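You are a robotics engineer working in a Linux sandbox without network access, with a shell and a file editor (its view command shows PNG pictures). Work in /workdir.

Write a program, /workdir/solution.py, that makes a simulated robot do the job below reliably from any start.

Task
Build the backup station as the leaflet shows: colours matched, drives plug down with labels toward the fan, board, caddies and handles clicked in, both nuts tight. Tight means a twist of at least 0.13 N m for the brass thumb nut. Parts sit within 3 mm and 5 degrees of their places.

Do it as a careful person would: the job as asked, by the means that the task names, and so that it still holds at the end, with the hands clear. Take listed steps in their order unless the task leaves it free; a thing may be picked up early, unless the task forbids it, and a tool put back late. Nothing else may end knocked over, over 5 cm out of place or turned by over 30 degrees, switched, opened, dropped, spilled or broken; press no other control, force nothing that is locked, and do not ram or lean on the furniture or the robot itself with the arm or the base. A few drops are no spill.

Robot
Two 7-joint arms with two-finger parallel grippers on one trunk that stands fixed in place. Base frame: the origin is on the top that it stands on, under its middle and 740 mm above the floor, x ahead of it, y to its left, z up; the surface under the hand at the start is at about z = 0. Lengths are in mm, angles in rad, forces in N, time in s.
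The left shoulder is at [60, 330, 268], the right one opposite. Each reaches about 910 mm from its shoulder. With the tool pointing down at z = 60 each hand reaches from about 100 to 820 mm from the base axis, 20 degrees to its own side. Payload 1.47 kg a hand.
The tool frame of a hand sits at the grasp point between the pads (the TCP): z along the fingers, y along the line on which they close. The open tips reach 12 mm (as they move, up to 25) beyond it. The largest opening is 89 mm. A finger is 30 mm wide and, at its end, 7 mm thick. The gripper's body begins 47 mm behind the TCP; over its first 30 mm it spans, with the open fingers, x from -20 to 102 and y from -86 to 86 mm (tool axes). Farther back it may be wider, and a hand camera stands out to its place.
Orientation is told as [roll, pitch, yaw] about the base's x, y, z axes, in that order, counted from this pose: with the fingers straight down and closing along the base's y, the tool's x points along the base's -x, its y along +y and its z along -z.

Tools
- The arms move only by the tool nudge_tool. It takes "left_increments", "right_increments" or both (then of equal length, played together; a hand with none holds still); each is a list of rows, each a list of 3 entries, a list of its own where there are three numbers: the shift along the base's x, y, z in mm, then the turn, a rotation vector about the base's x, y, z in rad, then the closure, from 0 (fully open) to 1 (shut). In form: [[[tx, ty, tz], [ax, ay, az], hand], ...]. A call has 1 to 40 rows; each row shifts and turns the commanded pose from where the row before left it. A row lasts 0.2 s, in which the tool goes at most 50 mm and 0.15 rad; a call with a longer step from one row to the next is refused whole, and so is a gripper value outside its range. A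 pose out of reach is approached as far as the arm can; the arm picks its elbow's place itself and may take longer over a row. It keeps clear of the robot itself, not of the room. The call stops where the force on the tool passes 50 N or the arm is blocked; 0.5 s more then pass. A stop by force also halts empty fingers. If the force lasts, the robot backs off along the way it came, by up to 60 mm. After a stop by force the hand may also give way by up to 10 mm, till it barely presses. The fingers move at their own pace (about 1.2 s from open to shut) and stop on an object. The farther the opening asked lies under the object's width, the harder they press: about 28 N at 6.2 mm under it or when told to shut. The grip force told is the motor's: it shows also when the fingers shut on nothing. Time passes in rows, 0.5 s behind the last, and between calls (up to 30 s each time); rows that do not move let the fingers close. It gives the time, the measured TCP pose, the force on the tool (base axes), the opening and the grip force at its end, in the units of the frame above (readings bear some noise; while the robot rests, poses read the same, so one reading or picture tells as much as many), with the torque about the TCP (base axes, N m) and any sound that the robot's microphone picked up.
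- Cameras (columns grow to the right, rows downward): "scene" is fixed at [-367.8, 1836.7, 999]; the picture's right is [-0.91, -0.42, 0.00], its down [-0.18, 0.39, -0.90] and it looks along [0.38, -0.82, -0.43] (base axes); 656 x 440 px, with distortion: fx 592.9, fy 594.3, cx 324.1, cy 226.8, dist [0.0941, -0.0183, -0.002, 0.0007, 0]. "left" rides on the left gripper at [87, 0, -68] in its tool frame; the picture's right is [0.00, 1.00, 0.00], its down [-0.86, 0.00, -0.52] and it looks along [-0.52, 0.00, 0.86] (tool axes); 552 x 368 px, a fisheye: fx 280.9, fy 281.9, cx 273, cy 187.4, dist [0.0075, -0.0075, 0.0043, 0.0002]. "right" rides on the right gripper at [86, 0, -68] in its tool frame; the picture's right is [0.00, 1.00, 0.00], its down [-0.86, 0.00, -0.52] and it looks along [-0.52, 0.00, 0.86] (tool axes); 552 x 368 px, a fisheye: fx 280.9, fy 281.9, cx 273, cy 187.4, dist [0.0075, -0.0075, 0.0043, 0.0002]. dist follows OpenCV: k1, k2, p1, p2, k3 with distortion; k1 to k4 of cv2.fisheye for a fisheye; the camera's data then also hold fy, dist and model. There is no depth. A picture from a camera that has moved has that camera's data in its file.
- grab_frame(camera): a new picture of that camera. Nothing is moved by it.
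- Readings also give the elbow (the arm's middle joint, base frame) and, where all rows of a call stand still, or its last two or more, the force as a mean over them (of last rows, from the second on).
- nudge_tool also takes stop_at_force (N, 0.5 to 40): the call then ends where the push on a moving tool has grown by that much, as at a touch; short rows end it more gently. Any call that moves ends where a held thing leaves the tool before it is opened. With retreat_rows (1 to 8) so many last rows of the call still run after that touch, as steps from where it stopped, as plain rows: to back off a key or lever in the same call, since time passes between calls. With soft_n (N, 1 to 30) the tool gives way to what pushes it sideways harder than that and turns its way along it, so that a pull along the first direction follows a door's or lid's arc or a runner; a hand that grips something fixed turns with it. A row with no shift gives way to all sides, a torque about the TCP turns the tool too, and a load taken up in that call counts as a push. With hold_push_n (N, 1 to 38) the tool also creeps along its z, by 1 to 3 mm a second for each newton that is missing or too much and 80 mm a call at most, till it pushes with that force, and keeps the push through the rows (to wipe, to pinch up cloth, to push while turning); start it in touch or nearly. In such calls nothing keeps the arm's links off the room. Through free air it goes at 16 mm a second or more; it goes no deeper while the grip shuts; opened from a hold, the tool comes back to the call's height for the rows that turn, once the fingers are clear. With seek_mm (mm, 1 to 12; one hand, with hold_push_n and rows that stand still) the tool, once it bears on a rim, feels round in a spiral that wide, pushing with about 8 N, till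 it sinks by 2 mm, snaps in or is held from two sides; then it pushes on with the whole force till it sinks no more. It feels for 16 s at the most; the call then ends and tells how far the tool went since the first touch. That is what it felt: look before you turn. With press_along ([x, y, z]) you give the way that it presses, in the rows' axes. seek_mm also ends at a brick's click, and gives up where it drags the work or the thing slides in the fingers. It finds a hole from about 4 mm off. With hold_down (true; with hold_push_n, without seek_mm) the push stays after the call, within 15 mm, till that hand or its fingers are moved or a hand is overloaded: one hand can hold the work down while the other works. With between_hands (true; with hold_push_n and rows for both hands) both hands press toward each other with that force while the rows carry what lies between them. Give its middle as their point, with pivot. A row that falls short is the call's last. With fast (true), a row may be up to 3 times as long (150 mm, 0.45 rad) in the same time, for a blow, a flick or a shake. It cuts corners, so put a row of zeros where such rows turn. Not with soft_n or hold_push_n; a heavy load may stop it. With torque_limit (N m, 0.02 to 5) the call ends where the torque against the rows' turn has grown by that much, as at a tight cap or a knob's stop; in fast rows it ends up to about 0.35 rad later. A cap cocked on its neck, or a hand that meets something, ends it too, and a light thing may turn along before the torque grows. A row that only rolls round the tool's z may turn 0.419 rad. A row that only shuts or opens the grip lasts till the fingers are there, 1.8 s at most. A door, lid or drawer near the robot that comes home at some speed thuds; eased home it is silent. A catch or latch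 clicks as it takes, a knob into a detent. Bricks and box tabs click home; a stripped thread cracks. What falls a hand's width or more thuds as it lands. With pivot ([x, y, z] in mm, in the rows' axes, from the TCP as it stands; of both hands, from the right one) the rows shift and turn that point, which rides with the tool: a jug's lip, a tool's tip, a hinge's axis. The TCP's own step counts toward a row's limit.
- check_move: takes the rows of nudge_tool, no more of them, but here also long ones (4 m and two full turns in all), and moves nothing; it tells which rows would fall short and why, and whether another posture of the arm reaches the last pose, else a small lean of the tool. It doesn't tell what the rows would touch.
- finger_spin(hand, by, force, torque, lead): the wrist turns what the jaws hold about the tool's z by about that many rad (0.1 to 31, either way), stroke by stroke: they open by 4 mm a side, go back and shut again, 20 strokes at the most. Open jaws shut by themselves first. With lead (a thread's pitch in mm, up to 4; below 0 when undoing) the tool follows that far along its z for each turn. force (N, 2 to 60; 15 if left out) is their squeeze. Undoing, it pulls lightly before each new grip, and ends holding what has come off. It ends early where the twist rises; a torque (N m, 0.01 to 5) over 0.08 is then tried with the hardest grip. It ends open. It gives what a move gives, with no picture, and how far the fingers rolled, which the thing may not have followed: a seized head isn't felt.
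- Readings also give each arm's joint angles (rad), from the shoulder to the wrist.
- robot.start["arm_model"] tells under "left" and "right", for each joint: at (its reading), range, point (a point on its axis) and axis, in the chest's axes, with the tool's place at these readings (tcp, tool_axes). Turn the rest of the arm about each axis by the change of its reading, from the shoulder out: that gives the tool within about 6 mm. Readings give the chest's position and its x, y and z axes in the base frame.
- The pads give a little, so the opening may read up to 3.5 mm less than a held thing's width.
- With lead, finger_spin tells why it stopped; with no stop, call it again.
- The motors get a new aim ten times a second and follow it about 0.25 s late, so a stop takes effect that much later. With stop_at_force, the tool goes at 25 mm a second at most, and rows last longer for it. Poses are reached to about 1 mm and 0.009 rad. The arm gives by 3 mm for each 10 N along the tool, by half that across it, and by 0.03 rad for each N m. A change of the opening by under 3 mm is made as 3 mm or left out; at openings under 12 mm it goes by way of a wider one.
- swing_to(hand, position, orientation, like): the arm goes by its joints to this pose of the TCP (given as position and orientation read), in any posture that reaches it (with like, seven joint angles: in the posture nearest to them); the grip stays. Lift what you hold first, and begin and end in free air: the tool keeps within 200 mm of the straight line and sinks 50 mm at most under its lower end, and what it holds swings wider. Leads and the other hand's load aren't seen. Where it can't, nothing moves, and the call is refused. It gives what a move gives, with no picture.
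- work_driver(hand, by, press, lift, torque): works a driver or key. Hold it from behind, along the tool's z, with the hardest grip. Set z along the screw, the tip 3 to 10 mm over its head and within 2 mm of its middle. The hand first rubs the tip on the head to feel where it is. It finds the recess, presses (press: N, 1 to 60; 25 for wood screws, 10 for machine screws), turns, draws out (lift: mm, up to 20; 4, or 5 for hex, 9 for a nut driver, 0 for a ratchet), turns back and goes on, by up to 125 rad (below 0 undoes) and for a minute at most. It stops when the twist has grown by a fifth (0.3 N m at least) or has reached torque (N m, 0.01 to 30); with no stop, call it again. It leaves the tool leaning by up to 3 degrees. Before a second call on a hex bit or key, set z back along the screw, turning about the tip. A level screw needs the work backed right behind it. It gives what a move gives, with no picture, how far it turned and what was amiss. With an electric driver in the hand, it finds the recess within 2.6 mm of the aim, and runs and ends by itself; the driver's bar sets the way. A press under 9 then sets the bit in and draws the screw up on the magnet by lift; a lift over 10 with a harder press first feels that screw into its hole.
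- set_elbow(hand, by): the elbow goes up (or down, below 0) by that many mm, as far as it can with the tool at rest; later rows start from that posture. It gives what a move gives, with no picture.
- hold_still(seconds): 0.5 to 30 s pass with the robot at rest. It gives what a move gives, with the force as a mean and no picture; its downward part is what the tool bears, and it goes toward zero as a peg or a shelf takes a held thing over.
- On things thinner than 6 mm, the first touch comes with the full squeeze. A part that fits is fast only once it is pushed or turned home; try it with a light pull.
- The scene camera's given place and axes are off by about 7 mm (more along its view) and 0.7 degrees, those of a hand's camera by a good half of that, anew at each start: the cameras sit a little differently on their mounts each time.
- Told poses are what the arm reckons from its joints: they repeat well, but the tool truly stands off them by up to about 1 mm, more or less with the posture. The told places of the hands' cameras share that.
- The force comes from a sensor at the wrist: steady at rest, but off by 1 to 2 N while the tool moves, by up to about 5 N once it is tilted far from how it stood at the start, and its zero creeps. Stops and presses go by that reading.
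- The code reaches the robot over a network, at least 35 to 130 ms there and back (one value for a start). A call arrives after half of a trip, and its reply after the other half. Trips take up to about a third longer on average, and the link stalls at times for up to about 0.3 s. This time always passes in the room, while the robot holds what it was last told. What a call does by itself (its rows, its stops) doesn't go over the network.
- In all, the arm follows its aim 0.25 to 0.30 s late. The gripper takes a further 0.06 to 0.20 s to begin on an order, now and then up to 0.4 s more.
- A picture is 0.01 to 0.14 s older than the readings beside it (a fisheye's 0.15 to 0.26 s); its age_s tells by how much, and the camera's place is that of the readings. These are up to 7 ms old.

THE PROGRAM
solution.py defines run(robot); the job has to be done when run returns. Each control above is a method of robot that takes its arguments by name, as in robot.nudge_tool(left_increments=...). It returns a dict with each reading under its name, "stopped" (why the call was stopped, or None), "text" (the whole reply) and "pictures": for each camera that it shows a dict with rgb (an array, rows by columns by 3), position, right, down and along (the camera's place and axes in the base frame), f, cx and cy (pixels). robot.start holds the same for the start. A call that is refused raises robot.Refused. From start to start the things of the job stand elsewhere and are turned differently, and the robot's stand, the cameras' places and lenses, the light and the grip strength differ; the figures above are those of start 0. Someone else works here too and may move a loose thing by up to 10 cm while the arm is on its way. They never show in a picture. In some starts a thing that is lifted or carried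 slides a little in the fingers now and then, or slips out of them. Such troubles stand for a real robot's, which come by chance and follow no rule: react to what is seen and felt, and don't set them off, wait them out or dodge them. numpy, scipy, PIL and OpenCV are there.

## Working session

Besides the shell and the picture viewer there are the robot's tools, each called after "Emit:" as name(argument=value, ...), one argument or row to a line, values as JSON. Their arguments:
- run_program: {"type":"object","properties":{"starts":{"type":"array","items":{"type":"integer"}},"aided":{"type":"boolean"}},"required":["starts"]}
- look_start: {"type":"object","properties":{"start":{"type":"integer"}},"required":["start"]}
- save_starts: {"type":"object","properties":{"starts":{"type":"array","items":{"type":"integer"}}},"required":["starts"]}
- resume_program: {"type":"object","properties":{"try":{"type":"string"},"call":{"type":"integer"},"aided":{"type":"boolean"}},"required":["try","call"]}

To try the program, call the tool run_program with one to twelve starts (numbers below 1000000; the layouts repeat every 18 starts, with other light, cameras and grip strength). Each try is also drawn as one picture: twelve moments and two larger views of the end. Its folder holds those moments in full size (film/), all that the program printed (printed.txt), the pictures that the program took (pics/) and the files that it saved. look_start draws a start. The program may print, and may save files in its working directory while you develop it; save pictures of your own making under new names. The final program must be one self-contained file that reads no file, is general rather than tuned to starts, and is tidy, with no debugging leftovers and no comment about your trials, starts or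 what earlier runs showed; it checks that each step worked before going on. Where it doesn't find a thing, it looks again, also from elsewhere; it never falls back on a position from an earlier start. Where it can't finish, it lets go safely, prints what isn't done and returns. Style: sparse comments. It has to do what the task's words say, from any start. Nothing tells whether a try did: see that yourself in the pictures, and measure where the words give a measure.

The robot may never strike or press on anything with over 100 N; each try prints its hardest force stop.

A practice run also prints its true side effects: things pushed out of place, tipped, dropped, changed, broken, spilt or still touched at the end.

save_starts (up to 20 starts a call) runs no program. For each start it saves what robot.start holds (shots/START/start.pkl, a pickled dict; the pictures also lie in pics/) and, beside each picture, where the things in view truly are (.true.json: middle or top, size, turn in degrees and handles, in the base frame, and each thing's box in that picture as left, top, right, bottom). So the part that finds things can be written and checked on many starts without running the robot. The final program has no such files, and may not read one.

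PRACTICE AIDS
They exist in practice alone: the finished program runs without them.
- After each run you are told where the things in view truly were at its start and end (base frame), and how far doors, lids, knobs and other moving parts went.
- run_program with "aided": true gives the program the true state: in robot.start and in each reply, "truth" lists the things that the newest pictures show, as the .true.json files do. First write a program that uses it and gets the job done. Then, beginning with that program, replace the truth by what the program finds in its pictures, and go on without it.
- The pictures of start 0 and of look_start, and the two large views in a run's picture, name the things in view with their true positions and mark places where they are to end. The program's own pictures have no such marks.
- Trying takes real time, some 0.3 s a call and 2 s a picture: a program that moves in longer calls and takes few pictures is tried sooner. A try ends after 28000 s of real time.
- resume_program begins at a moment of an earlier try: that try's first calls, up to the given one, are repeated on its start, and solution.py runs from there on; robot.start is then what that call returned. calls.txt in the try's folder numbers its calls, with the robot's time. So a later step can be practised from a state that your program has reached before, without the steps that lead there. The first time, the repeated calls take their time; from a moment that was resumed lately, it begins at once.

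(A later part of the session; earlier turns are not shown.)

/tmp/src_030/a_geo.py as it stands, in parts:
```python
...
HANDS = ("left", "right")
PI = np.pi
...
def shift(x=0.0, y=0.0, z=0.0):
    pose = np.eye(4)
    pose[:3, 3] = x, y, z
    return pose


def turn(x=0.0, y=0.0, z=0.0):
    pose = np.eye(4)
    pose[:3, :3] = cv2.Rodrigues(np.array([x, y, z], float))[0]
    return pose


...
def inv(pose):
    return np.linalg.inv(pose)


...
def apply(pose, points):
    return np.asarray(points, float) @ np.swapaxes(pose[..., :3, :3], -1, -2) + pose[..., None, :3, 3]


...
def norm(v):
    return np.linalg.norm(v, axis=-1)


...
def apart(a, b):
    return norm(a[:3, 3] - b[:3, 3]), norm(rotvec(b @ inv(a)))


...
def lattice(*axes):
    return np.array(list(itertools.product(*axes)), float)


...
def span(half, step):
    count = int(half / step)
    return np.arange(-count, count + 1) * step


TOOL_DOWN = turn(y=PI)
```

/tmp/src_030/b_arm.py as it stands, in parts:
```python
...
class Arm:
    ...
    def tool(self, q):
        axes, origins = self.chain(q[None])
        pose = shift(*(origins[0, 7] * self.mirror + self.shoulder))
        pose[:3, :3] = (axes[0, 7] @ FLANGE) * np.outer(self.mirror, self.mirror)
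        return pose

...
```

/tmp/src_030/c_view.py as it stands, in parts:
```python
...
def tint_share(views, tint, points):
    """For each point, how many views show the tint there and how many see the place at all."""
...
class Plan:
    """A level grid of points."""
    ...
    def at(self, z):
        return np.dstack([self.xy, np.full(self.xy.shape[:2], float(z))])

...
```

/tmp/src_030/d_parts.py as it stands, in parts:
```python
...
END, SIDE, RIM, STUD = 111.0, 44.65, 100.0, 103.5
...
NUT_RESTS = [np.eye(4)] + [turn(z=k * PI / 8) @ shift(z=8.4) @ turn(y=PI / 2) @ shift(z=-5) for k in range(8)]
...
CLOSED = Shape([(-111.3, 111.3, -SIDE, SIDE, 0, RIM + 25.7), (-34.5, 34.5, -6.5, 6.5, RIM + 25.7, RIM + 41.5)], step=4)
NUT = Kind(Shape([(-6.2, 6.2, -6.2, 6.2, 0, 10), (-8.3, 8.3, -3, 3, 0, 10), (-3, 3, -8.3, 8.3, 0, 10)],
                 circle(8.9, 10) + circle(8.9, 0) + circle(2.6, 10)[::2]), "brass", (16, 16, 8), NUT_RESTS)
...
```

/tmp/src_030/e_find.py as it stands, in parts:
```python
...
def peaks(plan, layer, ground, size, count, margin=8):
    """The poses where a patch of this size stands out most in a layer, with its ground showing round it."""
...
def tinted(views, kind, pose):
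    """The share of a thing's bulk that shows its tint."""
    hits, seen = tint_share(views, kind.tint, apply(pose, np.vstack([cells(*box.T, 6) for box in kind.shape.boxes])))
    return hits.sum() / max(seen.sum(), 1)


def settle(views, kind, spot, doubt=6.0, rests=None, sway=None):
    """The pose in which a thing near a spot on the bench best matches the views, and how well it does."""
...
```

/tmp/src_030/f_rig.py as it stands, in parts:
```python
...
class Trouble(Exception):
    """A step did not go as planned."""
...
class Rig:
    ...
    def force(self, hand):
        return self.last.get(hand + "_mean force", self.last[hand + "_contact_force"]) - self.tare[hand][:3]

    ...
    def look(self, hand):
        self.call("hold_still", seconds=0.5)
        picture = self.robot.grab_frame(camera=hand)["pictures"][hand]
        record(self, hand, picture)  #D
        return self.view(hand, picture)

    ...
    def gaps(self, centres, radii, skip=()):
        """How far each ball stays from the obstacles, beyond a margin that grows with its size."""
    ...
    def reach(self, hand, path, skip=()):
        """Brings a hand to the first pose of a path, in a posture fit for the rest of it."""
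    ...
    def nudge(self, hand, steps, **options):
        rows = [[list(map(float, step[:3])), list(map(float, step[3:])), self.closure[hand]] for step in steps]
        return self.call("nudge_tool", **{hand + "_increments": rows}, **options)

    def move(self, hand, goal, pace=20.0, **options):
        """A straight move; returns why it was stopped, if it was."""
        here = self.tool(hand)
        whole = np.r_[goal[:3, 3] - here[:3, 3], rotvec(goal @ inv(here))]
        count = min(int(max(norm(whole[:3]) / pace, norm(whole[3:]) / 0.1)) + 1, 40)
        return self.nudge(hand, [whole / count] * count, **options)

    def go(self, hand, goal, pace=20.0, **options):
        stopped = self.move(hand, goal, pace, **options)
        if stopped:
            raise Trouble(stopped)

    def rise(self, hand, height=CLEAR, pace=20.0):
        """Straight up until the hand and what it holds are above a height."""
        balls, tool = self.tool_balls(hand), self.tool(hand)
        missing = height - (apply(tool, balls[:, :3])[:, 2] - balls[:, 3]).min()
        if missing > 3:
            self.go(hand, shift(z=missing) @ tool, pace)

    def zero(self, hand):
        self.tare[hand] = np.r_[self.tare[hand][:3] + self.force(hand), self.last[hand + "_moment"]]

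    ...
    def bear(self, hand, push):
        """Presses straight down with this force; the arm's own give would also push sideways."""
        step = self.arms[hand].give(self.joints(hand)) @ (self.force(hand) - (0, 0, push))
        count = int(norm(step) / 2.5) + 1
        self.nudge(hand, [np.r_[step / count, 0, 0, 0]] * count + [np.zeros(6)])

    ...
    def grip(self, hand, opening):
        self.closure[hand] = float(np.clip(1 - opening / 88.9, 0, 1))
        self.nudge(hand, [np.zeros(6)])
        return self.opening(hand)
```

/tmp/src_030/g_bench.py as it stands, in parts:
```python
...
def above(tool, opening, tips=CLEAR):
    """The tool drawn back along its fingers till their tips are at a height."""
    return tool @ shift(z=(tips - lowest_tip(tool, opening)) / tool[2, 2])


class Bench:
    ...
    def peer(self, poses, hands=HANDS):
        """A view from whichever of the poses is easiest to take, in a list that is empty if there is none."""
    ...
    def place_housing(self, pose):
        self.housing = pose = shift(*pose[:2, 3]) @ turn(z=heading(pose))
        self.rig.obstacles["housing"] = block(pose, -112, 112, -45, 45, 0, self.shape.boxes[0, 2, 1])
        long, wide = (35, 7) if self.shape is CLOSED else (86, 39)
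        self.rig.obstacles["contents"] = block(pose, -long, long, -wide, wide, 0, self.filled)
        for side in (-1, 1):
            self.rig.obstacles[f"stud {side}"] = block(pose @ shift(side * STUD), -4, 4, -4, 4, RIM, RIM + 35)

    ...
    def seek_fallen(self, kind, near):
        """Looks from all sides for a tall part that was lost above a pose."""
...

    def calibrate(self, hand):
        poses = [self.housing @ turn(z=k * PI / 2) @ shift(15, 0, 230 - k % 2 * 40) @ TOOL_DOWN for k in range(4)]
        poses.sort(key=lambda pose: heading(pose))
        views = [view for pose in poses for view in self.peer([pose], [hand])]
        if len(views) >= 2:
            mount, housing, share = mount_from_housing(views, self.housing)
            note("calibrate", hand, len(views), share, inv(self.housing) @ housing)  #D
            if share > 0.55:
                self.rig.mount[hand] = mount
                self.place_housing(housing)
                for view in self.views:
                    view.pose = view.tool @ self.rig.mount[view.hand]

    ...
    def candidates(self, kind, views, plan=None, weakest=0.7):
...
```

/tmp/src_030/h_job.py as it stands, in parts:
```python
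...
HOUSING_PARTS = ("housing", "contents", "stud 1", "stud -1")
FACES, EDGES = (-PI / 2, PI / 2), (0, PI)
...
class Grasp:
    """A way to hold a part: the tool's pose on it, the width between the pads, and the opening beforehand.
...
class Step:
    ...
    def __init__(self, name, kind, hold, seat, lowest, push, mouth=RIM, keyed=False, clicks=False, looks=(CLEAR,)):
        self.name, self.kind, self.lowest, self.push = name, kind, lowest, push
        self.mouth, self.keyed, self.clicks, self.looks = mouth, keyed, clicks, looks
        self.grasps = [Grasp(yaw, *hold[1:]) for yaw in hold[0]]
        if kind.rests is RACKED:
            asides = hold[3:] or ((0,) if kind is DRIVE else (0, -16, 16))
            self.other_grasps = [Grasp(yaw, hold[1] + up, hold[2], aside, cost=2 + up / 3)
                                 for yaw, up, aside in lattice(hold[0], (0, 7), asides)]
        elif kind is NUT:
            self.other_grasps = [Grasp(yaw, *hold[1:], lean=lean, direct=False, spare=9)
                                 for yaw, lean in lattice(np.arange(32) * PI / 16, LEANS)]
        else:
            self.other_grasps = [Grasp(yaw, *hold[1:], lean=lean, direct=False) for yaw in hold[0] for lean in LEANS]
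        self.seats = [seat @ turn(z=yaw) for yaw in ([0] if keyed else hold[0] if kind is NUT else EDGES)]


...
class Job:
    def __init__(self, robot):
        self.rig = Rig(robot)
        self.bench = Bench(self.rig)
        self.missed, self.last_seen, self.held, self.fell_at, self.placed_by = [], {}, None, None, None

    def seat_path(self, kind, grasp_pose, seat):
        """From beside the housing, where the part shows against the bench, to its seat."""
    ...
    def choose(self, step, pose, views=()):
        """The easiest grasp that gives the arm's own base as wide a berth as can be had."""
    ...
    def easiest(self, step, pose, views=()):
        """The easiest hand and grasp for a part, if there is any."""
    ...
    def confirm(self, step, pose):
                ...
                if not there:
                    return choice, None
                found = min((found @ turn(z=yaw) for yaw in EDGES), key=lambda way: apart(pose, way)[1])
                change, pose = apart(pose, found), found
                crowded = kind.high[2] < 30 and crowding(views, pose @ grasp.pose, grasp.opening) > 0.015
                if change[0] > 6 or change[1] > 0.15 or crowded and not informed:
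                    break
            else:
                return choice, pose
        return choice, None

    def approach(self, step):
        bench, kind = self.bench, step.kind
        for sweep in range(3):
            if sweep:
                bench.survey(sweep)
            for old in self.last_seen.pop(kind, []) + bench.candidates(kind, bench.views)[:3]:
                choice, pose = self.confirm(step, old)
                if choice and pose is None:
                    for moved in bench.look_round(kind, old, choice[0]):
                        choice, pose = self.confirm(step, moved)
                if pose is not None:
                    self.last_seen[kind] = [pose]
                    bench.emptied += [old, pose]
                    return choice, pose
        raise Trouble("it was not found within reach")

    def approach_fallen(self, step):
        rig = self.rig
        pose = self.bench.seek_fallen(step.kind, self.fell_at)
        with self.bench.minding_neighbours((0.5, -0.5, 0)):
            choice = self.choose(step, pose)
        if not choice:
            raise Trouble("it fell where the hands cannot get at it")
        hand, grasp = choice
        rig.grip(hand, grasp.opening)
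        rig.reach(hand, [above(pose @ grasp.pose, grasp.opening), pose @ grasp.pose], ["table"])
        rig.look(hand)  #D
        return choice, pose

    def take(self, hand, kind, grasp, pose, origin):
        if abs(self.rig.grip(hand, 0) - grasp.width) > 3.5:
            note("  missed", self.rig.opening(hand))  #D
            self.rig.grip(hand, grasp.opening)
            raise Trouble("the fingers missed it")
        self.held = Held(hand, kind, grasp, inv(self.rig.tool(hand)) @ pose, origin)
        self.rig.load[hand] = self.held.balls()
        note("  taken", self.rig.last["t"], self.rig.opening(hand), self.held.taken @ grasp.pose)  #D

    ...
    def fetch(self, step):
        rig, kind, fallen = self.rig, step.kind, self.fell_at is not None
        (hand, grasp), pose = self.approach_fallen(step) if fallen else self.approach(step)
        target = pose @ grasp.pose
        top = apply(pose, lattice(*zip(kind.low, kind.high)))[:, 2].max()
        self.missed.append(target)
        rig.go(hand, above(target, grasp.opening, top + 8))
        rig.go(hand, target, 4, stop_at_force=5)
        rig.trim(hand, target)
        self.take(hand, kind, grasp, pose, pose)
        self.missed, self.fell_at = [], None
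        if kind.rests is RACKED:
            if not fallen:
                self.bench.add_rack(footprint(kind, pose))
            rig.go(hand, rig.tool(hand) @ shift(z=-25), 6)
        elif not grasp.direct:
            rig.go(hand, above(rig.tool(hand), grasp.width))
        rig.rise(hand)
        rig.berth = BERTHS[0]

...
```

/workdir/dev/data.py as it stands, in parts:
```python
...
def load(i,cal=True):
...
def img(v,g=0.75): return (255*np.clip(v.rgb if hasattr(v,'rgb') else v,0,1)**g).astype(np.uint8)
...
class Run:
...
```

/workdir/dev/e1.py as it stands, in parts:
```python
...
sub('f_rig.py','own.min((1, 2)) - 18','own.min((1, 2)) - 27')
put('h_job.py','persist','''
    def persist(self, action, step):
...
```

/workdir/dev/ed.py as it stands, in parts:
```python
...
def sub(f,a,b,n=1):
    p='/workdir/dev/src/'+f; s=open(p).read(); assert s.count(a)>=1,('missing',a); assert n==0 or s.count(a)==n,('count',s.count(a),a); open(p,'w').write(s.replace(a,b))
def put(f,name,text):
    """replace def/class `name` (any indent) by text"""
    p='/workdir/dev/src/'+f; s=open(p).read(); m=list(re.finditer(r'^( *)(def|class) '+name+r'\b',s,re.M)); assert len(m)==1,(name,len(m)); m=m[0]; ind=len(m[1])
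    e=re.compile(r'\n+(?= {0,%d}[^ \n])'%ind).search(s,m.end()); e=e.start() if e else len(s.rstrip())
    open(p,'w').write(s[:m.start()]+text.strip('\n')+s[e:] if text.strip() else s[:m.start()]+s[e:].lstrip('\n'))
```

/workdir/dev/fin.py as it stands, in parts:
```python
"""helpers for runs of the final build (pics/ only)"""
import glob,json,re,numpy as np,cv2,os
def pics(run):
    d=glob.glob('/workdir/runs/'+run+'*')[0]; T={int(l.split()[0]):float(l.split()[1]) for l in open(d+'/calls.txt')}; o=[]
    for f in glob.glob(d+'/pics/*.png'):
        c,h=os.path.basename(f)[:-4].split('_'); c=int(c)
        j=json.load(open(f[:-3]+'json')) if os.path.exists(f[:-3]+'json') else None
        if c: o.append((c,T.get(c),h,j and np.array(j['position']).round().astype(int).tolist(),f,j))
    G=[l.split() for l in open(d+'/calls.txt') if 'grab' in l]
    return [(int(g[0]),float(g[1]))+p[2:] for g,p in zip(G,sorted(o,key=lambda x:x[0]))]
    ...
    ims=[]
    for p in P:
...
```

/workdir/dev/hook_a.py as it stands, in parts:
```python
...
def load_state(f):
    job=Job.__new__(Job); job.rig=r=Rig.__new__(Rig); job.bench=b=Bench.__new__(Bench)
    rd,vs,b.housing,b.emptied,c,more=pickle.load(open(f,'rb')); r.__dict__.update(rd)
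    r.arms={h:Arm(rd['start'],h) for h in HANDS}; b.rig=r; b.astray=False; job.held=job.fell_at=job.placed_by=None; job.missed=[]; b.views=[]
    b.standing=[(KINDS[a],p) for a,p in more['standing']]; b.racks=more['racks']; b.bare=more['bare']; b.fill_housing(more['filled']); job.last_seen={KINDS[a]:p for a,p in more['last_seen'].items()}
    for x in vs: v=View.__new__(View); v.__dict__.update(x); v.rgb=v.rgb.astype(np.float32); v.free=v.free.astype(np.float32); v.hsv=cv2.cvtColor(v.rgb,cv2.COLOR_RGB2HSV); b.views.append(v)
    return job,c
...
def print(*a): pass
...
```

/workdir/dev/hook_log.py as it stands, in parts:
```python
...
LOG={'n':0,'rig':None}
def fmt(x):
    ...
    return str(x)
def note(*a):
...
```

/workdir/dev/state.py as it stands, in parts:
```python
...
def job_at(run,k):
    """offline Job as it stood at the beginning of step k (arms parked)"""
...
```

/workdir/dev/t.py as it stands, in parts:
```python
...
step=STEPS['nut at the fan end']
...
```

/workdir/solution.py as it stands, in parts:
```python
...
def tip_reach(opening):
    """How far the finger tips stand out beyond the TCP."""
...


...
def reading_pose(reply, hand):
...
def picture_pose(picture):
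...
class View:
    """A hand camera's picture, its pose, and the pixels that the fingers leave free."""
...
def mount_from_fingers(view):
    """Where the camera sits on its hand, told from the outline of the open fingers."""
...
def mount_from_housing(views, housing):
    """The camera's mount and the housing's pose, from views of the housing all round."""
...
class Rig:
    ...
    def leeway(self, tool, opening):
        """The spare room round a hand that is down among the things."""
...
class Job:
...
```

```bash
cd /workdir/dev && cat > e.py <<'EOF'
from ed import *
sub('g_bench.py','''    def calibrate(self, hand):''','''    def seek_on_lid(self):
        """The pose of a loose nut that lies on the closed housing, if there is one."""
        top, plan, views = self.housing @ shift(z=CLOSED.boxes[0, 2, 1]), Plan((0, 0), (END, SIDE), 1.5), []
        for u in (-70, 70):
            views += self.peer([top @ shift(u, 0, 90) @ turn(z=yaw) @ TOOL_DOWN for yaw in span(PI, PI / 2)])
        hits, seen = tint_share(views, "brass", apply(top, plan.at(5)))
        for spot, contrast in peaks(plan, hits / np.maximum(seen, 1), np.ones_like(hits), NUT.patch[:2], 4) if views else []:
            if contrast > 0.25 and norm(abs(spot[:2, 3]) - (STUD, 0)) > 9:
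                pose, share = settle(views, NUT, top @ spot)
                note("  on lid", spot, contrast, inv(top) @ pose, share, tinted(views, NUT, pose))  #D
                if share > 0.4:
                    return pose
        return None

    def calibrate(self, hand):''')
sub('h_job.py','''    if kind is NUT:
        return [Grasp(yaw, 1, 17.5,''','''    if kind is NUT:
        frame = frame @ shift(z=pose[2, 3] - NUT_RESTS[1][2, 3])
        return [Grasp(yaw, 1, 17.5,''')
sub('h_job.py','''[], {}, None, None, None
''','''[], {}, None, None, None
        self.slide_left = 40.0
''')
sub('h_job.py','''                    return choice, pose
        raise Trouble("it was not found within reach")
''','''                    return choice, pose
        if bench.shape is CLOSED:
            pose = bench.seek_on_lid()
            if pose is not None:
                return self.hover(step, pose)
            for pose in bench.candidates(kind, bench.views)[:1]:
                if not self.choose(step, pose):
                    self.slide_housing(self.way_out(step, pose))
        raise Trouble("it was not found within reach")

    def way_out(self, step, pose):
        """The shortest free shift of the housing that brings a nut beside it within reach."""
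        rig, housing, skip = self.rig, self.bench.housing, ("table", "things", *HOUSING_PARTS)
        least = min(rig.gaps(apply(housing, CLOSED.points), 0, skip).min() - 1, 3)
        for way in sorted(lattice(span(36, 6), span(36, 6)), key=norm):
            if 15 < norm(way) < self.slide_left and rig.gaps(apply(housing @ shift(*way), CLOSED.points), 0, skip).min() > least:
                self.bench.place_housing(housing @ shift(*way * (1 - 7 / norm(way))))
                choice = self.easiest(step, pose)
                self.bench.place_housing(housing)
                if choice:
                    return housing[:3, :2] @ way
        raise Trouble("it lies where the hands cannot get at it")

    def slide_housing(self, way):
        """Draws the closed housing over the bench by its lid's handle."""
        rig, bench = self.rig, self.bench
        grasps = [Grasp(yaw, RIM + 27, 14) for yaw in EDGES]
        opening, tools = grasps[0].opening, [bench.housing @ grasp.pose for grasp in grasps]
        options = [(hand, [above(tool, opening), tool, shift(*way) @ tool]) for hand in HANDS for tool in tools]
        hand, path = min(options, key=lambda option: rig.plan(*option, opening, HOUSING_PARTS)[0])
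        rig.grip(hand, opening)
        rig.reach(hand, path, skip=HOUSING_PARTS)
        rig.zero(hand)
        rig.go(hand, path[1], 4, stop_at_force=5)
        held_at = inv(rig.tool(hand)) @ bench.housing
        rig.grip(hand, 0)
        rig.move(hand, shift(*way) @ rig.tool(hand), 2, stop_at_force=20)
        note("  slid", way, rig.tool(hand) @ inv(path[1]), rig.force(hand))  #D
        rig.bear(hand, 0)
        self.slide_left -= apart(path[1], rig.tool(hand))[0]
        bench.place_housing(rig.tool(hand) @ held_at)
        note("  housing now", bench.housing)  #D
        rig.grip(hand, opening)
        rig.rise(hand)
''')
sub('h_job.py','''    def approach_fallen(self, step):
        rig = self.rig
        pose = self.bench.seek_fallen(step.kind, self.fell_at)
''','''    def hover(self, step, pose):
        """Brings a hand over a part that has fallen."""
        rig = self.rig
''')
sub('h_job.py','''self.approach_fallen(step) if fallen''','''self.hover(step, self.bench.seek_fallen(kind, self.fell_at)) if fallen''')
EOF
./py e.py; ./mk; cat > t1.py <<'EOF'
from t import *
sol.note=lambda *a:0
for run in ['025_start124']+[d[8:] for d in sorted(glob.glob('../runs/027*'))[:5]]:
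  job=job_at(run,17); H=job.bench.housing; o=[]; t=time.time()
  for u,v in [(u,v) for v in (-55,55) for u in (-90,0,90)]+[(-122,0),(122,0)]:
    pose=H@shift(u,v); side='near' if pose[0,3]<(H@shift(u,0))[0,3]-10 else 'far' if v else 'end'
    if job.rig.gaps(pose[None,:3,3]+(0,0,5),0,('table','things'))[0]<8: o.append('--'); continue
    try: w=0 if job.choose(step,pose) else job.way_out(step,pose); o.append(side+':%.0f'%np.linalg.norm(w))
    except Trouble: o.append(side+':X')
  print(run,o,'%.0fs'%(time.time()-t),flush=True)
EOF
./py t1.py
```

```text
025_start124 <403.7 -46.3 0.0|-0 -0 -1646>Traceback (most recent call last):
  File "/workdir/dev/t1.py", line 8, in <module>
    try: w=0 if job.choose(step,pose) else job.way_out(step,pose); o.append(side+':%.0f'%np.linalg.norm(w))
                                           ~~~~~~~~~~~^^^^^^^^^^^
  File "/workdir/dev/sol.py", line 1691, in way_out
    if 15 < norm(way) < self.slide_left and rig.gaps(apply(housing @ shift(*way), CLOSED.points), 0, skip).min() > least:
                        ^^^^^^^^^^^^^^^
AttributeError: 'Job' object has no attribute 'slide_left'
```

```bash
cd /workdir/dev && sed -i 's/b.astray=False; job.held/b.astray=False; job.slide_left=40.; r.berth=27; job.held/' hook_a.py && ./py t1.py
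```

```text
025_start124 <403.7 -46.3 0.0|-0 -0 -1646>
025_start124 ['near:18', 'near:19', 'near:19', 'far:24', 'far:36', 'far:24', 'end:24', 'end:19'] 42s
027_start162 ['near:18', 'near:18', 'near:18', 'far:24', 'far:24', 'far:24', 'end:19', 'end:19'] 29s
027_start163 ['near:22', 'near:22', 'near:22', 'far:36', 'far:X', 'far:X', 'end:24', 'end:18'] 55s
027_start164 ['near:18', 'near:18', 'near:18', 'far:24', 'far:24', 'far:24', 'end:19', 'end:19'] 31s
027_start165 ['near:18', 'near:18', 'near:18', 'far:24', 'far:24', 'far:24', 'end:18', 'end:18'] 28s
027_start166 ['near:22', 'near:22', 'near:22', 'far:X', 'far:X', 'far:24', 'end:19', 'end:18'] 47s
```

Emit:
save_starts(
  starts=[214],
)

```text
shots/214: start.pkl, pics/000_scene.true.json, pics/000_right.true.json, pics/000_left.true.json
```

```bash
cd /workdir/dev && sed -n '915,926p' ../runs/030_start214/calls.txt; ./py -c "
from fin import *
print([(p[0],p[2][0],p[3]) for p in pics('030_start214')[:22]])"; ls ../runs/030_start214/pics | head -5
```

```text
915 1554.0 s nudge_tool
916 1555.9 s swing_to
917 1556.8 s nudge_tool
918 1558.6 s nudge_tool
919 1559.6 s nudge_tool
920 1560.4 s nudge_tool
921 1567.7 s nudge_tool
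922 1570.1 s swing_to
923 1574.0 s swing_to
924 1575.1 s hold_still
925 1575.1 s grab_frame
926 1576.9 s swing_to
[(3, 'l', [553, 157, 419]), (6, 'l', [349, 158, 405]), (9, 'l', [349, 448, 404]), (12, 'l', [553, 449, 419]), (15, 'r', [552, -131, 420]), (18, 'r', [348, -131, 406]), (21, 'r', [348, -421, 406]), (24, 'r', [552, -421, 421]), (27, 'l', [399, -119, 296]), (30, 'l', [476, -54, 256]), (33, 'l', [412, 23, 296]), (36, 'l', [334, -40, 256]), (40, 'r', [398, -118, 298]), (43, 'r', [474, -53, 258]), (46, 'r', [409, 24, 299]), (49, 'r', [333, -41, 258]), (52, 'r', [421, -398, 242]), (55, 'r', [325, -497, 243]), (59, 'r', [403, -452, 243]), (67, 'r', [389, 34, 330]), (70, 'r', [478, 28, 325]), (73, 'r', [479, 30, 290])]
000_left.json
000_left.png
000_right.json
000_right.png
000_scene.json
```

```bash
cd /workdir/dev && cat > t3.py <<'EOF'
from state import *
from fin import pics
S=pickle.load(open('../shots/214/start.pkl','rb')); P={p[0]:p for p in pics('030_start214')}
st=list(pickle.load(open('../runs/025_start124/state17.pkl','rb')))
st[0]['start']={k:S[k] for k in ('arm_model','chest position')}
for h,cs in (('left',(27,30,33,36)),('right',(40,43,46,49))):
    T=reading_pose(S,h); p=S['pictures'][h]; N=inv(T)@picture_pose(p); M=mount_from_fingers(View(p,h,T,N,88.8)); vs=[]
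    for c in cs:
        j=dict(P[c][5]); j['rgb']=cv2.imread(P[c][4])[...,::-1]; vs.append(View(j,h,picture_pose(j)@inv(N),M,88.8))
    M,H,sh=mount_from_housing(vs,st[2]); print(fmt(H),sh); st[0]['mount'][h]=M; st[0]['closure'][h]=1.
st[2]=H
os.makedirs('/workdir/runs/x214',exist_ok=True); pickle.dump(tuple(st),open('/workdir/runs/x214/state17.pkl','wb'))
EOF
./py t3.py; ./mk hook_log.py hook_a.py; echo "RESUME=('x214',17,17)" >> ../solution.py
```

```text
<403.8 -47.3 -0.2|1 0 -1647> 0.80604976
<403.4 -46.8 -0.0|1 0 -1648> 0.76465034
```

Emit:
resume_program(
  try="030_start214",
  call=920,
)

```text
start 214: the program ran to its end; ended at 2059 s after 347 calls; force stops 0; side effects: none; picture: runs/032_start214/film.png
truly, at the start (base frame, mm): backup station housing middle [403.0, -47.0, 68.0], turned -94.0 degrees; backup drive middle [442.0, 277.0, 56.0], turned -102.0 degrees; backup drive middle [433.0, 240.0, 56.0], turned 78.0 degrees; backup drive middle [425.0, 202.0, 56.0], turned 78.0 degrees; backup drive middle [417.0, 165.0, 56.0], turned -102.0 degrees; case fan middle [408.0, 122.0, 46.0], turned -102.0 degrees; dust filter middle [328.0, -474.0, 55.0], turned -101.0 degrees; station lid middle [190.0, -70.0, 21.0], turned -142.0 degrees; red caddy middle [361.0, -308.0, 52.0], turned -101.0 degrees; red caddy handle middle [275.0, 185.0, 8.0], turned 101.0 degrees; yellow caddy middle [343.0, -396.0, 52.0], turned -101.0 degrees; yellow caddy handle middle [573.0, 256.0, 8.0], turned -140.0 degrees; green caddy middle [369.0, -264.0, 52.0], turned -101.0 degrees; green caddy handle middle [310.0, 327.0, 8.0], turned -119.0 degrees; blue caddy middle [352.0, -352.0, 52.0], turned -101.0 degrees; blue caddy handle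 middle [239.0, 98.0, 8.0], turned -100.0 degrees
truly, at the end (base frame, mm): backup station housing middle [405.0, -47.0, 68.0], turned -96.0 degrees; station lid middle [406.0, -46.0, 121.0], turned -96.0 degrees; brass thumb nut middle [415.0, 57.0, 131.0], turned 49.0 degrees; brass thumb nut middle [348.0, 39.0, 5.0], turned -139.0 degrees; locking pin middle [342.0, 466.0, 14.0], turned -97.0 degrees; locking pin middle [347.0, 505.0, 14.0], turned -97.0 degrees; caddy rack middle [348.0, -370.0, 13.0], turned -101.0 degrees; white contact bridge middle [414.0, 457.0, 20.0], turned -97.0 degrees; white thermal switch middle [351.0, 545.0, 20.0], turned -97.0 degrees; blue contact bridge middle [419.0, 497.0, 20.0], turned -97.0 degrees; contact block middle [394.0, 520.0, 8.0], turned -97.0 degrees; yellow fuse middle [356.0, 585.0, 20.0], turned -97.0 degrees; red contact bridge middle [424.0, 537.0, 20.0], turned -97.0 degrees; drive rack middle [425.0, 199.0, 13.0], turned -102.0 degrees
```

```bash
cd /workdir/dev && grep -v "candidates\|choice inf" ../runs/032_start214/log.txt | cut -c1-190
```

```text
   0 c916 p-1 == nut at the fan end 
   0 c916 p-1   choice 12.6 [right False 0.00]
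1571 c921 p0   close right - 0.00 0.00 <444.0 -196.8 0.0|0 0 0>
1574 c924 p1   choice 12.9 [left False 0.00]
1581 c928 p2   close left - 0.00 0.00 <593.5 231.4 8.4|1000 1329 -1000>
1584 c931 p3   choice 12.6 [left False 0.00]
1587 c935 p4   close left - 0.00 0.00 <556.7 270.0 8.4|-1643 856 1643>
1699 c1027 p33   choice 16.0 [left False 0.00]
1714 c1032 p33   slid [12.9 11.0 0.00] <2.1 2.2 8.5|-8 19 -6> [-9.30 -12.2 1.00]
1716 c1033 p33   housing now <405.7 -46.6 0.0|-0 -0 -1653>
1719 c1035 p33   TROUBLE it was not found within reach
1843 c1128 p63   choice 14.8 [left False 0.00]
1858 c1133 p63   slid [12.9 11.0 0.00] <7.4 6.3 3.4|-9 4 -1> [-6.40 -4.80 3.00]
1860 c1134 p63   housing now <411.3 -40.6 0.0|-0 -0 -1651>
1863 c1136 p63   TROUBLE it was not found within reach
1867 c1141 p65   choice 15.8 [left False 0.00]
1878 c1145 p66   close left - 0.99 0.93 <349.3 38.7 -0.0|0 0 0>
1878 c1145 p66   choice 100.5 [left False 0.00]
1882 c1149 p67   close left - 0.95 0.93 <348.9 38.6 -0.0|-0 0 0>
1885 c1152 p68   close left - 0.98 0.65 <348.4 38.6 -0.0|-0 0 0>
1888 c1154 p68   TROUBLE stopped in row 3 (left hand): the force on the tool changed by as much as was asked; the commanded pose now lies on the row's line, as far along as the tool got
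1897 c1160 p70   choice 17.0 [left False 0.00]
1906 c1164 p71   close left - 1.00 0.87 <348.7 38.6 -0.0|0 0 -0>
1906 c1164 p71   choice 96.6 [left False 0.00]
1912 c1169 p72   close left - 0.98 0.93 <348.3 38.6 -0.0|0 0 -0>
1916 c1172 p73   close left - 0.97 0.96 <348.6 38.1 -0.0|0 0 -0>
1920 c1174 p73   TROUBLE stopped in row 6 (left hand): the force on the tool changed by as much as was asked; the commanded pose now lies on the row's line, as far along as the tool got
1928 c1180 p75   choice 23.8 [left False 0.00]
1940 c1185 p76   close left - 0.95 0.90 <348.7 38.6 -0.0|0 0 -0>
1940 c1185 p76   choice 91.3 [left False 0.00]
1944 c1189 p77   close left - 0.99 0.93 <348.5 38.4 -0.0|0 0 -0>
1948 c1192 p78   close left - 0.96 0.67 <348.3 38.6 -0.0|-0 0 -0>
1951 c1194 p78   TROUBLE stopped in row 4 (left hand): the force on the tool changed by as much as was asked; the commanded pose now lies on the row's line, as far along as the tool got
1960 c1200 p80   choice 29.8 [left False 0.00]
1971 c1205 p81   close left - 1.00 0.94 <348.3 39.1 -0.0|0 0 -0>
1971 c1205 p81   choice 110.1 [left False 0.00]
1975 c1209 p82   close left - 0.99 0.95 <348.1 39.1 -0.0|0 0 -0>
1979 c1212 p83   close left - 0.98 0.97 <348.3 38.3 0.0|0 0 -0>
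1983 c1214 p83   TROUBLE stopped in row 6 (left hand): the force on the tool changed by as much as was asked; the commanded pose now lies on the row's line, as far along as the tool got
1991 c1220 p85   choice 31.7 [left False 0.00]
2002 c1225 p86   close left - 0.97 0.91 <349.0 38.6 -0.0|0 0 -0>
2002 c1225 p86   choice 94.2 [left False 0.00]
2006 c1229 p87   close left - 0.98 0.92 <348.9 38.5 -0.0|0 0 -0>
2010 c1232 p88   close left - 0.93 0.63 <348.5 38.9 -0.1|-0 0 -0>
2013 c1234 p88   TROUBLE stopped in row 4 (left hand): the force on the tool changed by as much as was asked; the commanded pose now lies on the row's line, as far along as the tool got
2022 c1240 p90   choice 38.0 [left False 0.00]
2034 c1245 p91   close left - 1.00 0.96 <347.9 38.9 -0.1|0 0 -0>
2034 c1245 p91   choice 107.4 [left False 0.00]
2037 c1249 p92   close left - 1.00 0.95 <347.6 38.8 -0.0|0 0 -0>
2041 c1252 p93   close left - 0.97 0.93 <348.4 38.1 0.0|-0 0 -0>
2045 c1254 p93   TROUBLE stopped in row 6 (left hand): the force on the tool changed by as much as was asked; the commanded pose now lies on the row's line, as far along as the tool got
2045 c1254 p93 FAILED k (most recent call last):
  File "solution.py", line 2139, in run
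    save_state(job,k); job.persist(job.install,s)
                       ~~~~~~~~~~~^^^^^^^^^^^^^^^
  File "solution.py", line 2048, in persist
    return action(step)
  File "solution.py", line 2006, in install
    self.fetch(step)
    ~~~~~~~~~~^^^^^^
  File "solution.py", line 1756, in fetch
    rig.go(hand, target, 4, stop_at_force=5)
    ~~~~~~^^^^^^^^^^^^^^^^^^^^^^^^^^^^^^^^^^
  File "solution.py", line 1140, in go
    raise Trouble(stopped)
<run_path>.Trouble: stopped in row 6 (left hand): the force on the tool changed by as much as was asked; the commanded pose now lies on the row's line, as far along as the tool got
```

```bash
cd /workdir/dev && cat > e.py <<'EOF'
from ed import *
put('h_job.py','way_out','')
put('h_job.py','slide_housing','''
    def push_housing(self, nut):
        """Pushes the closed housing, low on its wall, a little way from a nut that lies too close to be taken."""
        rig, bench, options = self.rig, self.bench, []
        spot = (inv(bench.housing) @ nut)[:2, 3]
        gaps = abs(spot) - (END, SIDE)
        outward = np.sign(spot) * (gaps == gaps.max())
        foot = np.where(outward, outward * (END, SIDE), np.clip(spot, (15 - END, 15 - SIDE), (END - 15, SIDE - 15)))
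        wall = bench.housing @ shift(*foot) @ turn(z=np.arctan2(*outward[::-1]))
        for yaw, lean, flip in lattice(span(0.9, 0.3), (0.45, 0.55, 0.65, 0.75), EDGES):
            corner = wall @ shift(8 + 7 * abs(np.sin(yaw)), 0, 18 + 25 * lean) @ turn(z=yaw) @ turn(y=lean)
            tool = corner @ shift(15, 0, tip_reach(0)) @ turn(z=flip) @ TOOL_DOWN
            path = [above(tool, 0), tool, shift(*(gaps.max() - 43) * wall[:3, 0]) @ tool]
            if gaps.max() < 30 and rig.leeway(tool, 0) > 7:
                options += [(rig.plan(hand, path, 0, HOUSING_PARTS)[0] + abs(yaw), hand, path) for hand in HANDS]
        cost, hand, path = min(options, key=lambda option: option[0], default=(np.inf, None, None))
        if cost == np.inf or self.pushes > 1:
            raise Trouble("it lies where the hands cannot get at it")
        rig.grip(hand, 0)
        rig.reach(hand, path, skip=HOUSING_PARTS)
        rig.go(hand, path[1], 5, stop_at_force=6)
        self.pushes, bench.astray = self.pushes + 1, True
        rig.move(hand, path[2], 2, stop_at_force=30)
        note("  pushed", inv(wall) @ path[1], inv(wall) @ rig.tool(hand), rig.force(hand))  #D
        for pose in path[1::-1]:
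            rig.go(hand, pose, 10)
''')
sub('h_job.py','self.slide_housing(self.way_out(step, pose))','self.push_housing(pose)')
sub('h_job.py','self.slide_left = 40.0','self.pushes = 0')
EOF
./py e.py; sed -i 's/job.slide_left=40./job.pushes=0/' hook_a.py; grep -n "def seek_housing" -A12 src/g_bench.py; ./mk hook_log.py hook_a.py; echo "RESUME=('x214',17,17)" >> ../solution.py
```

```text
174:    def seek_housing(self, hands):
175-        """Looks from high above whether the housing has been moved."""
176-        views, spread = self.overview(self.housing, hands), (3, 3, 0.5, 0.002, 0.002, 0.03)
177-        steps = lattice(span(110, 4), span(110, 4), [0], [0], [0], span(0.21, 0.05))
178-        pose, share = locate(views, self.shape, self.housing, steps, spread, 2.5, keep=12)
179-        note("  sought", share, fit(views, self.shape, self.housing, spread)[1], inv(self.housing) @ pose)  #D
180-        if share > fit(views, self.shape, self.housing, spread)[1] + 0.12:
181-            self.place_housing(pose)
182-        self.astray = False
183-
184-    def both_faces(self, kind, pose, hand):
185-        """Views of a standing part from either side, and its pose with x out of the label or heat sink."""
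186-        spots = [shift(55, -10) @ turn(z=-PI / 2), shift(55, 10) @ turn(z=PI / 2), shift(-25) @ turn(z=PI)]
```

Emit:
resume_program(
  try="030_start214",
  call=920,
)

```text
start 214: the program ran to its end; ended at 2028 s after 216 calls; force stops 0; side effects: none; picture: runs/033_start214/film.png
truly, at the start (base frame, mm): backup station housing middle [403.0, -47.0, 68.0], turned -94.0 degrees; backup drive middle [442.0, 277.0, 56.0], turned -102.0 degrees; backup drive middle [433.0, 240.0, 56.0], turned 78.0 degrees; backup drive middle [425.0, 202.0, 56.0], turned 78.0 degrees; backup drive middle [417.0, 165.0, 56.0], turned -102.0 degrees; case fan middle [408.0, 122.0, 46.0], turned -102.0 degrees; dust filter middle [328.0, -474.0, 55.0], turned -101.0 degrees; station lid middle [190.0, -70.0, 21.0], turned -142.0 degrees; red caddy middle [361.0, -308.0, 52.0], turned -101.0 degrees; red caddy handle middle [275.0, 185.0, 8.0], turned 101.0 degrees; yellow caddy middle [343.0, -396.0, 52.0], turned -101.0 degrees; yellow caddy handle middle [573.0, 256.0, 8.0], turned -140.0 degrees; green caddy middle [369.0, -264.0, 52.0], turned -101.0 degrees; green caddy handle middle [310.0, 327.0, 8.0], turned -119.0 degrees; blue caddy middle [352.0, -352.0, 52.0], turned -101.0 degrees; blue caddy handle middle [239.0, 98.0, 8.0], turned -100.0 degrees
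truly, at the end (base frame, mm): backup station housing middle [412.0, -48.0, 68.0], turned -100.0 degrees; station lid middle [413.0, -48.0, 121.0], turned -100.0 degrees; brass thumb nut middle [430.0, 54.0, 131.0], turned 45.0 degrees; brass thumb nut middle [395.0, -151.0, 131.0], turned 100.0 degrees; locking pin middle [342.0, 466.0, 14.0], turned -97.0 degrees; locking pin middle [347.0, 505.0, 14.0], turned -97.0 degrees; caddy rack middle [348.0, -370.0, 13.0], turned -101.0 degrees; white contact bridge middle [414.0, 457.0, 20.0], turned -97.0 degrees; white thermal switch middle [351.0, 545.0, 20.0], turned -97.0 degrees; blue contact bridge middle [419.0, 497.0, 20.0], turned -97.0 degrees; contact block middle [394.0, 520.0, 8.0], turned -97.0 degrees; yellow fuse middle [356.0, 585.0, 20.0], turned -97.0 degrees; red contact bridge middle [424.0, 537.0, 20.0], turned -97.0 degrees; white contact bridge middle [429.0, 576.0, 20.0], turned -97.0 degrees; drive rack middle [425.0, 199.0, 13.0], turned -102.0 degrees
```

```bash
cd /workdir/dev && grep -v "candidates\|choice inf\|trim" $(ls -d ../runs/0*| tail -1)/log.txt | cut -c1-170
```

```text
   0 c916 p-1 == nut at the fan end 
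   0 c916 p-1   choice 12.6 [right False 0.00]
1572 c921 p0   close right - 0.00 0.00 <448.0 -201.8 0.0|0 0 0>
1576 c924 p1   choice 12.9 [left False 0.00]
1582 c928 p2   close left - 0.01 0.00 <602.1 240.9 8.4|-2171 107 2171>
1585 c931 p3   choice 12.6 [left False 0.00]
1589 c935 p4   close left - 0.01 0.00 <546.0 289.7 8.4|-788 1423 788>
1729 c1031 p33   pushed <32.1 0.0 44.6|3062 -0 -701> <19.1 -0.1 44.2|3063 1 -696> [0.40 -0.50 0.10]
1734 c1033 p33   TROUBLE it was not found within reach
1741 c1041 p36   sought 0.79 0.20 <0.8 10.0 0.1|0 0 -89>
1741 c1041 p36   choice 13.3 [right False 0.00]
1756 c1047 p37   close right - 0.96 0.99 <348.2 39.5 -0.0|0 0 -0>
1756 c1047 p37   choice 20.4 [right False 0.00]
1762 c1051 p38   close right - 0.98 0.99 <348.1 39.4 -0.0|-0 0 -0>
1765 c1054 p39   close right - 0.93 0.81 <348.5 39.5 0.0|-0 0 -0>
1771 c1058 p39   taken 1770.6 17.2 <-0.4 0.0 -0.2|0 0 -0>
1784 c1068 p41   choice 0.84 [left True 0.00]
1784 c1068 p41   relocate <280.0 0.0 0.0|0 0 -1571> -0.39 -0.39 1.00
1801 c1074 p41   choice 0.42 [right True 0.00]
1812 c1078 p42   close right - 0.88 0.99 <280.2 0.2 -0.0|0 0 -0>
1812 c1078 p42   choice 0.65 [right True 0.00]
1819 c1082 p43   close right - 0.92 0.99 <280.3 0.1 -0.0|-0 0 -0>
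1822 c1085 p44   close right - 0.87 0.86 <280.1 0.5 0.0|-0 0 -0>
1830 c1092 p44   taken 1830.1 17.7 <0.5 0.0 0.1|0 0 0>
1836 c1096 p45   in hand 0.88 <-0.0 0.0 0.1|-0 2 -0>
1839 c1099 p46   in hand 0.86 <-0.1 0.0 0.2|-0 4 -0>
1839 c1099 p46   housing 0.58 <0.4 -0.4 0.6|3 1 0>
1842 c1102 p47   in hand 0.86 <-0.1 0.1 0.2|0 6 -0>
1842 c1102 p47   housing 0.59 <0.4 -0.1 0.1|3 0 -1>
1846 c1106 p47   touch <0.1 -0.1 8.7|-2 -1 -3>
1852 c1107 p47     ! nudge_tool {'stopped': ' it sank and bears again, or is held from two sides', 'the right tool went since the first touch': [-0.9, 0.1, -3.6]}
1852 c1107 p47   seek <-1.2 -0.1 5.2|-4 3 -3> [-0.65 0.50 4.81]
1854 c1109 p47   centred <-1.1 -0.0 5.2|-2 -1 -2> [1.40 0.40 3.10]
1858 c1110 p47   rolled <-0.9 -0.3 4.2|-14 4 1475> [-0.70 -0.20 3.10] [-0.02 -0.23 0.51 2.48 0.14 0.87 2.22]
1859 c1111 p47   pulled <-0.9 -0.2 4.2|-12 10 1478> [-1.40 -0.30 -6.10]
1931 c1114 p47     ! finger_spin {'fingers rolled': 19.373, 'strokes': 7}
1931 c1114 p47   spin 2.55 [0.03 0.17 0.14] 26.0 
1990 c1115 p47     ! finger_spin {'fingers rolled': 12.566, 'strokes': 7}
1990 c1115 p47   spin 1.05 [-0.14 0.14 0.14] 26.0 
2010 c1116 p47     ! finger_spin {'stopped': 'the twist at the wrist rose to the torque asked for', 'fingers rolled': 0.017, 'strokes': 2}
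2010 c1116 p47   spin 1.05 [-0.17 0.32 0.06] 26.0 the twist at the wrist rose to the torque asked for
2018 c1122 p47   touch 0.74
2019 c1123 p47   proud 0.74 [-0.30 -0.10 2.60] 
2021 c1126 p48 ALL DONE
```

```bash
cd /workdir/dev && awk '$2>1695 && $2<1742' ../runs/033_start214/calls.txt; ls ../runs/033_start214/film; cat ../runs/033_start214/printed.txt | tail -3
```

```text
1026 1701.5 s swing_to
1027 1702.6 s hold_still
1028 1702.7 s grab_frame
1029 1704.8 s swing_to
1030 1705.9 s hold_still
1031 1705.9 s grab_frame
1032 1716.9 s nudge_tool
1033 1718.9 s swing_to
1034 1725.5 s nudge_tool
1035 1728.9 s nudge_tool
1036 1729.9 s nudge_tool
1037 1733.5 s nudge_tool
1038 1735.6 s hold_still
1039 1736.6 s hold_still
1040 1736.7 s grab_frame
1041 1737.8 s hold_still
1042 1737.8 s grab_frame
1043 1739.8 s swing_to
1044 1740.8 s hold_still
1045 1740.9 s grab_frame
00_1560s.png
01_1560s.png
02_1644s.png
03_1644s.png
04_1734s.png
05_1734s.png
06_1826s.png
07_1826s.png
08_1931s.png
09_1931s.png
10_2028s.png
11_2028s.png
```

```bash
cd /workdir/dev && cat > hook_x.py <<'EOF'
def run(robot):
    job,LOG['c']=load_state('/workdir/runs/x214/state17.pkl'); r=job.rig; r.robot=robot; r.last=robot.start
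    h=min(HANDS,key=r.height); H=job.bench.housing; note(h,inv(H)@r.tool(h),r.force(h)); r.look(h)
    for k in range(7):
        s=r.nudge(h,[np.r_[2*H[:3,1],0,0,0]]*2,stop_at_force=30); note(inv(H)@r.tool(h),r.force(h),r.last[h+'_moment'],s)
    r.look(h)
EOF
./mk hook_log.py hook_a.py hook_x.py
```

```text
(no output)
```

Emit:
resume_program(
  try="033_start214",
  call=1034,
)

```text
start 214: the program ran to its end; ended at 1735 s after 11 calls; force stops 0; side effects: wn housing is still touched; picture: runs/034_start214/film.png
truly, at the start (base frame, mm): backup station housing middle [403.0, -47.0, 68.0], turned -94.0 degrees; backup drive middle [442.0, 277.0, 56.0], turned -102.0 degrees; backup drive middle [433.0, 240.0, 56.0], turned 78.0 degrees; backup drive middle [425.0, 202.0, 56.0], turned 78.0 degrees; backup drive middle [417.0, 165.0, 56.0], turned -102.0 degrees; case fan middle [408.0, 122.0, 46.0], turned -102.0 degrees; dust filter middle [328.0, -474.0, 55.0], turned -101.0 degrees; station lid middle [190.0, -70.0, 21.0], turned -142.0 degrees; red caddy middle [361.0, -308.0, 52.0], turned -101.0 degrees; red caddy handle middle [275.0, 185.0, 8.0], turned 101.0 degrees; yellow caddy middle [343.0, -396.0, 52.0], turned -101.0 degrees; yellow caddy handle middle [573.0, 256.0, 8.0], turned -140.0 degrees; green caddy middle [369.0, -264.0, 52.0], turned -101.0 degrees; green caddy handle middle [310.0, 327.0, 8.0], turned -119.0 degrees; blue caddy middle [352.0, -352.0, 52.0], turned -101.0 degrees; blue caddy handle middle [239.0, 98.0, 8.0], turned -100.0 degrees
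truly, at the end (base frame, mm): backup station housing middle [409.0, -48.0, 68.0], turned -98.0 degrees; station lid middle [410.0, -47.0, 121.0], turned -98.0 degrees; brass thumb nut middle [424.0, 55.0, 131.0], turned 47.0 degrees; brass thumb nut middle [348.0, 39.0, 5.0], turned -139.0 degrees; drive rack middle [425.0, 199.0, 13.0], turned -102.0 degrees; backup leaflet middle [597.0, -83.0, 133.0], turned -97.0 degrees; caddy rack middle [348.0, -370.0, 13.0], turned -101.0 degrees; locking pin middle [342.0, 466.0, 14.0], turned -97.0 degrees
```

```bash
cd /workdir/dev && cat $(ls -d ../runs/0*| tail -1)/log.txt | cut -c1-170; ./py -c "
from data import *
R=Run(sorted(glob.glob('../runs/0*'))[-1][8:]); cv2.imwrite('/tmp/a.png',np.hstack([img(R[0]),img(R[1])])[...,::-1])"
```

```text
   0 c916 p-1 left <-82.3 -78.1 43.4|-1973 1975 458> [0.60 -0.80 0.10]
1728 c919 p0 <-81.9 -74.4 43.8|-1974 1974 458> [0.60 -0.50 0.60] [0.04 0.14 0.01] None
1729 c920 p0 <-81.7 -69.9 43.6|-1974 1974 458> [0.40 -0.40 0.10] [0.04 0.07 0.00] None
1730 c921 p0 <-81.4 -69.8 43.5|-1974 1979 457> [-5.70 1.20 3.20] [0.06 0.15 0.05] None
1731 c922 p0 <-81.4 -69.7 43.6|-1974 1983 455> [-14.2 2.30 6.40] [0.07 0.17 0.06] None
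1732 c923 p0 <-82.5 -58.4 43.5|-1980 1971 462> [-1.30 0.90 0.10] [0.07 0.12 0.03] None
1733 c924 p0 <-82.3 -58.4 43.4|-1979 1976 459> [-8.60 2.70 4.00] [0.08 0.14 0.04] None
1734 c925 p0 <-82.3 -58.2 43.5|-1978 1982 457> [-16.4 5.60 8.30] [0.09 0.21 0.05] None
```

View /tmp/a.png

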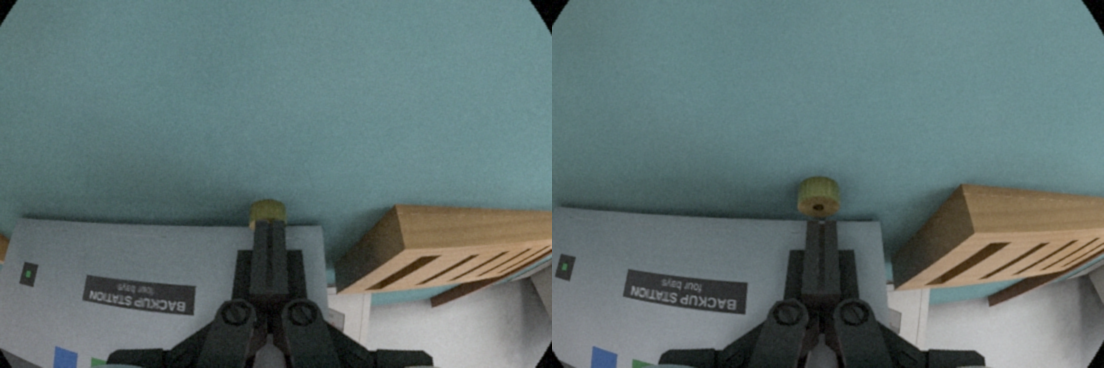

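```bash
cd /workdir/dev && cat > hook_nut.py <<'EOF'
# practice only: lets go of the nut at given places in the housing's frame
_line_up=Job.line_up
def line_up(self,step):
    home=_line_up(self,step); r=self.rig; h=self.held.hand; H=self.bench.housing; L=PLACES['board' in step.name]
    if L:
        u,v,z=L.pop(0); s=1 if 'fan' in step.name else -1; v*=np.sign(H[0,1])
        d=apply(H,[(s*u,v,z)])[0]-(r.tool(h)@self.held.pose)[:3,3]
        r.go(h,shift(*d[:2])@r.tool(h)); r.move(h,shift(z=d[2])@r.tool(h),5,stop_at_force=4); note('  DROP',inv(H)@r.tool(h)@self.held.pose)
        r.grip(h,r.opening(h)+8); r.go(h,shift(z=12)@r.tool(h)); r.grip(h,0)
        raise Trouble('practice drop')
    return home
Job.line_up=line_up
EOF
./rs 027_start162 16 17 hook_nut.py; echo "PLACES={True:[(70,-20,150),(103.5,0,149)],False:[(10,-56,105)]}" >> ../solution.py
```

```text
c876 p123 == nut at the board end 
```

Emit:
resume_program(
  try="027_start162",
  call=876,
)

```text
start 162: the program ran to its end; ended at 2020 s after 359 calls; force stops 0; side effects: none; picture: runs/035_start162/film.png
truly, at the start (base frame, mm): backup station housing middle [458.0, -16.0, 68.0], turned -98.0 degrees; backup drive middle [498.0, 317.0, 56.0], turned -94.0 degrees; backup drive middle [495.0, 279.0, 56.0], turned 86.0 degrees; backup drive middle [493.0, 241.0, 56.0], turned 86.0 degrees; backup drive middle [490.0, 204.0, 56.0], turned -94.0 degrees; case fan middle [487.0, 160.0, 46.0], turned -94.0 degrees; dust filter middle [384.0, -446.0, 55.0], turned -87.0 degrees; station lid middle [270.0, -6.0, 21.0], turned 24.0 degrees; red caddy middle [376.0, -278.0, 52.0], turned -87.0 degrees; red caddy handle middle [651.0, 238.0, 8.0], turned -12.0 degrees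; yellow caddy middle [381.0, -367.0, 52.0], turned -87.0 degrees; yellow caddy handle middle [305.0, 356.0, 8.0], turned -132.0 degrees; green caddy middle [374.0, -233.0, 52.0], turned -87.0 degrees; green caddy handle middle [363.0, 141.0, 8.0], turned 107.0 degrees; blue caddy middle [378.0, -323.0, 52.0], turned -87.0 degrees; blue caddy handle middle [249.0, 212.0, 8.0], turned -137.0 degrees
truly, at the end (base frame, mm): backup station housing middle [458.0, -16.0, 68.0], turned -99.0 degrees; station lid middle [458.0, -16.0, 121.0], turned 81.0 degrees; brass thumb nut middle [473.0, 87.0, 131.0], turned 64.0 degrees; brass thumb nut middle [472.0, 84.0, 141.0], turned -27.0 degrees; caddy rack middle [379.0, -341.0, 13.0], turned -87.0 degrees; locking pin middle [407.0, 501.0, 14.0], turned -97.0 degrees; locking pin middle [411.0, 541.0, 14.0], turned -97.0 degrees; white thermal switch middle [416.0, 581.0, 20.0], turned -97.0 degrees; white contact bridge middle [479.0, 493.0, 20.0], turned -97.0 degrees; blue contact bridge middle [484.0, 532.0, 20.0], turned -97.0 degrees; contact block middle [458.0, 556.0, 8.0], turned -97.0 degrees; yellow fuse middle [421.0, 621.0, 20.0], turned -97.0 degrees; red contact bridge middle [489.0, 572.0, 20.0], turned -97.0 degrees; white contact bridge middle [493.0, 612.0, 20.0], turned -97.0 degrees; drive rack middle [492.0, 237.0, 13.0], turned -94.0 degrees
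```

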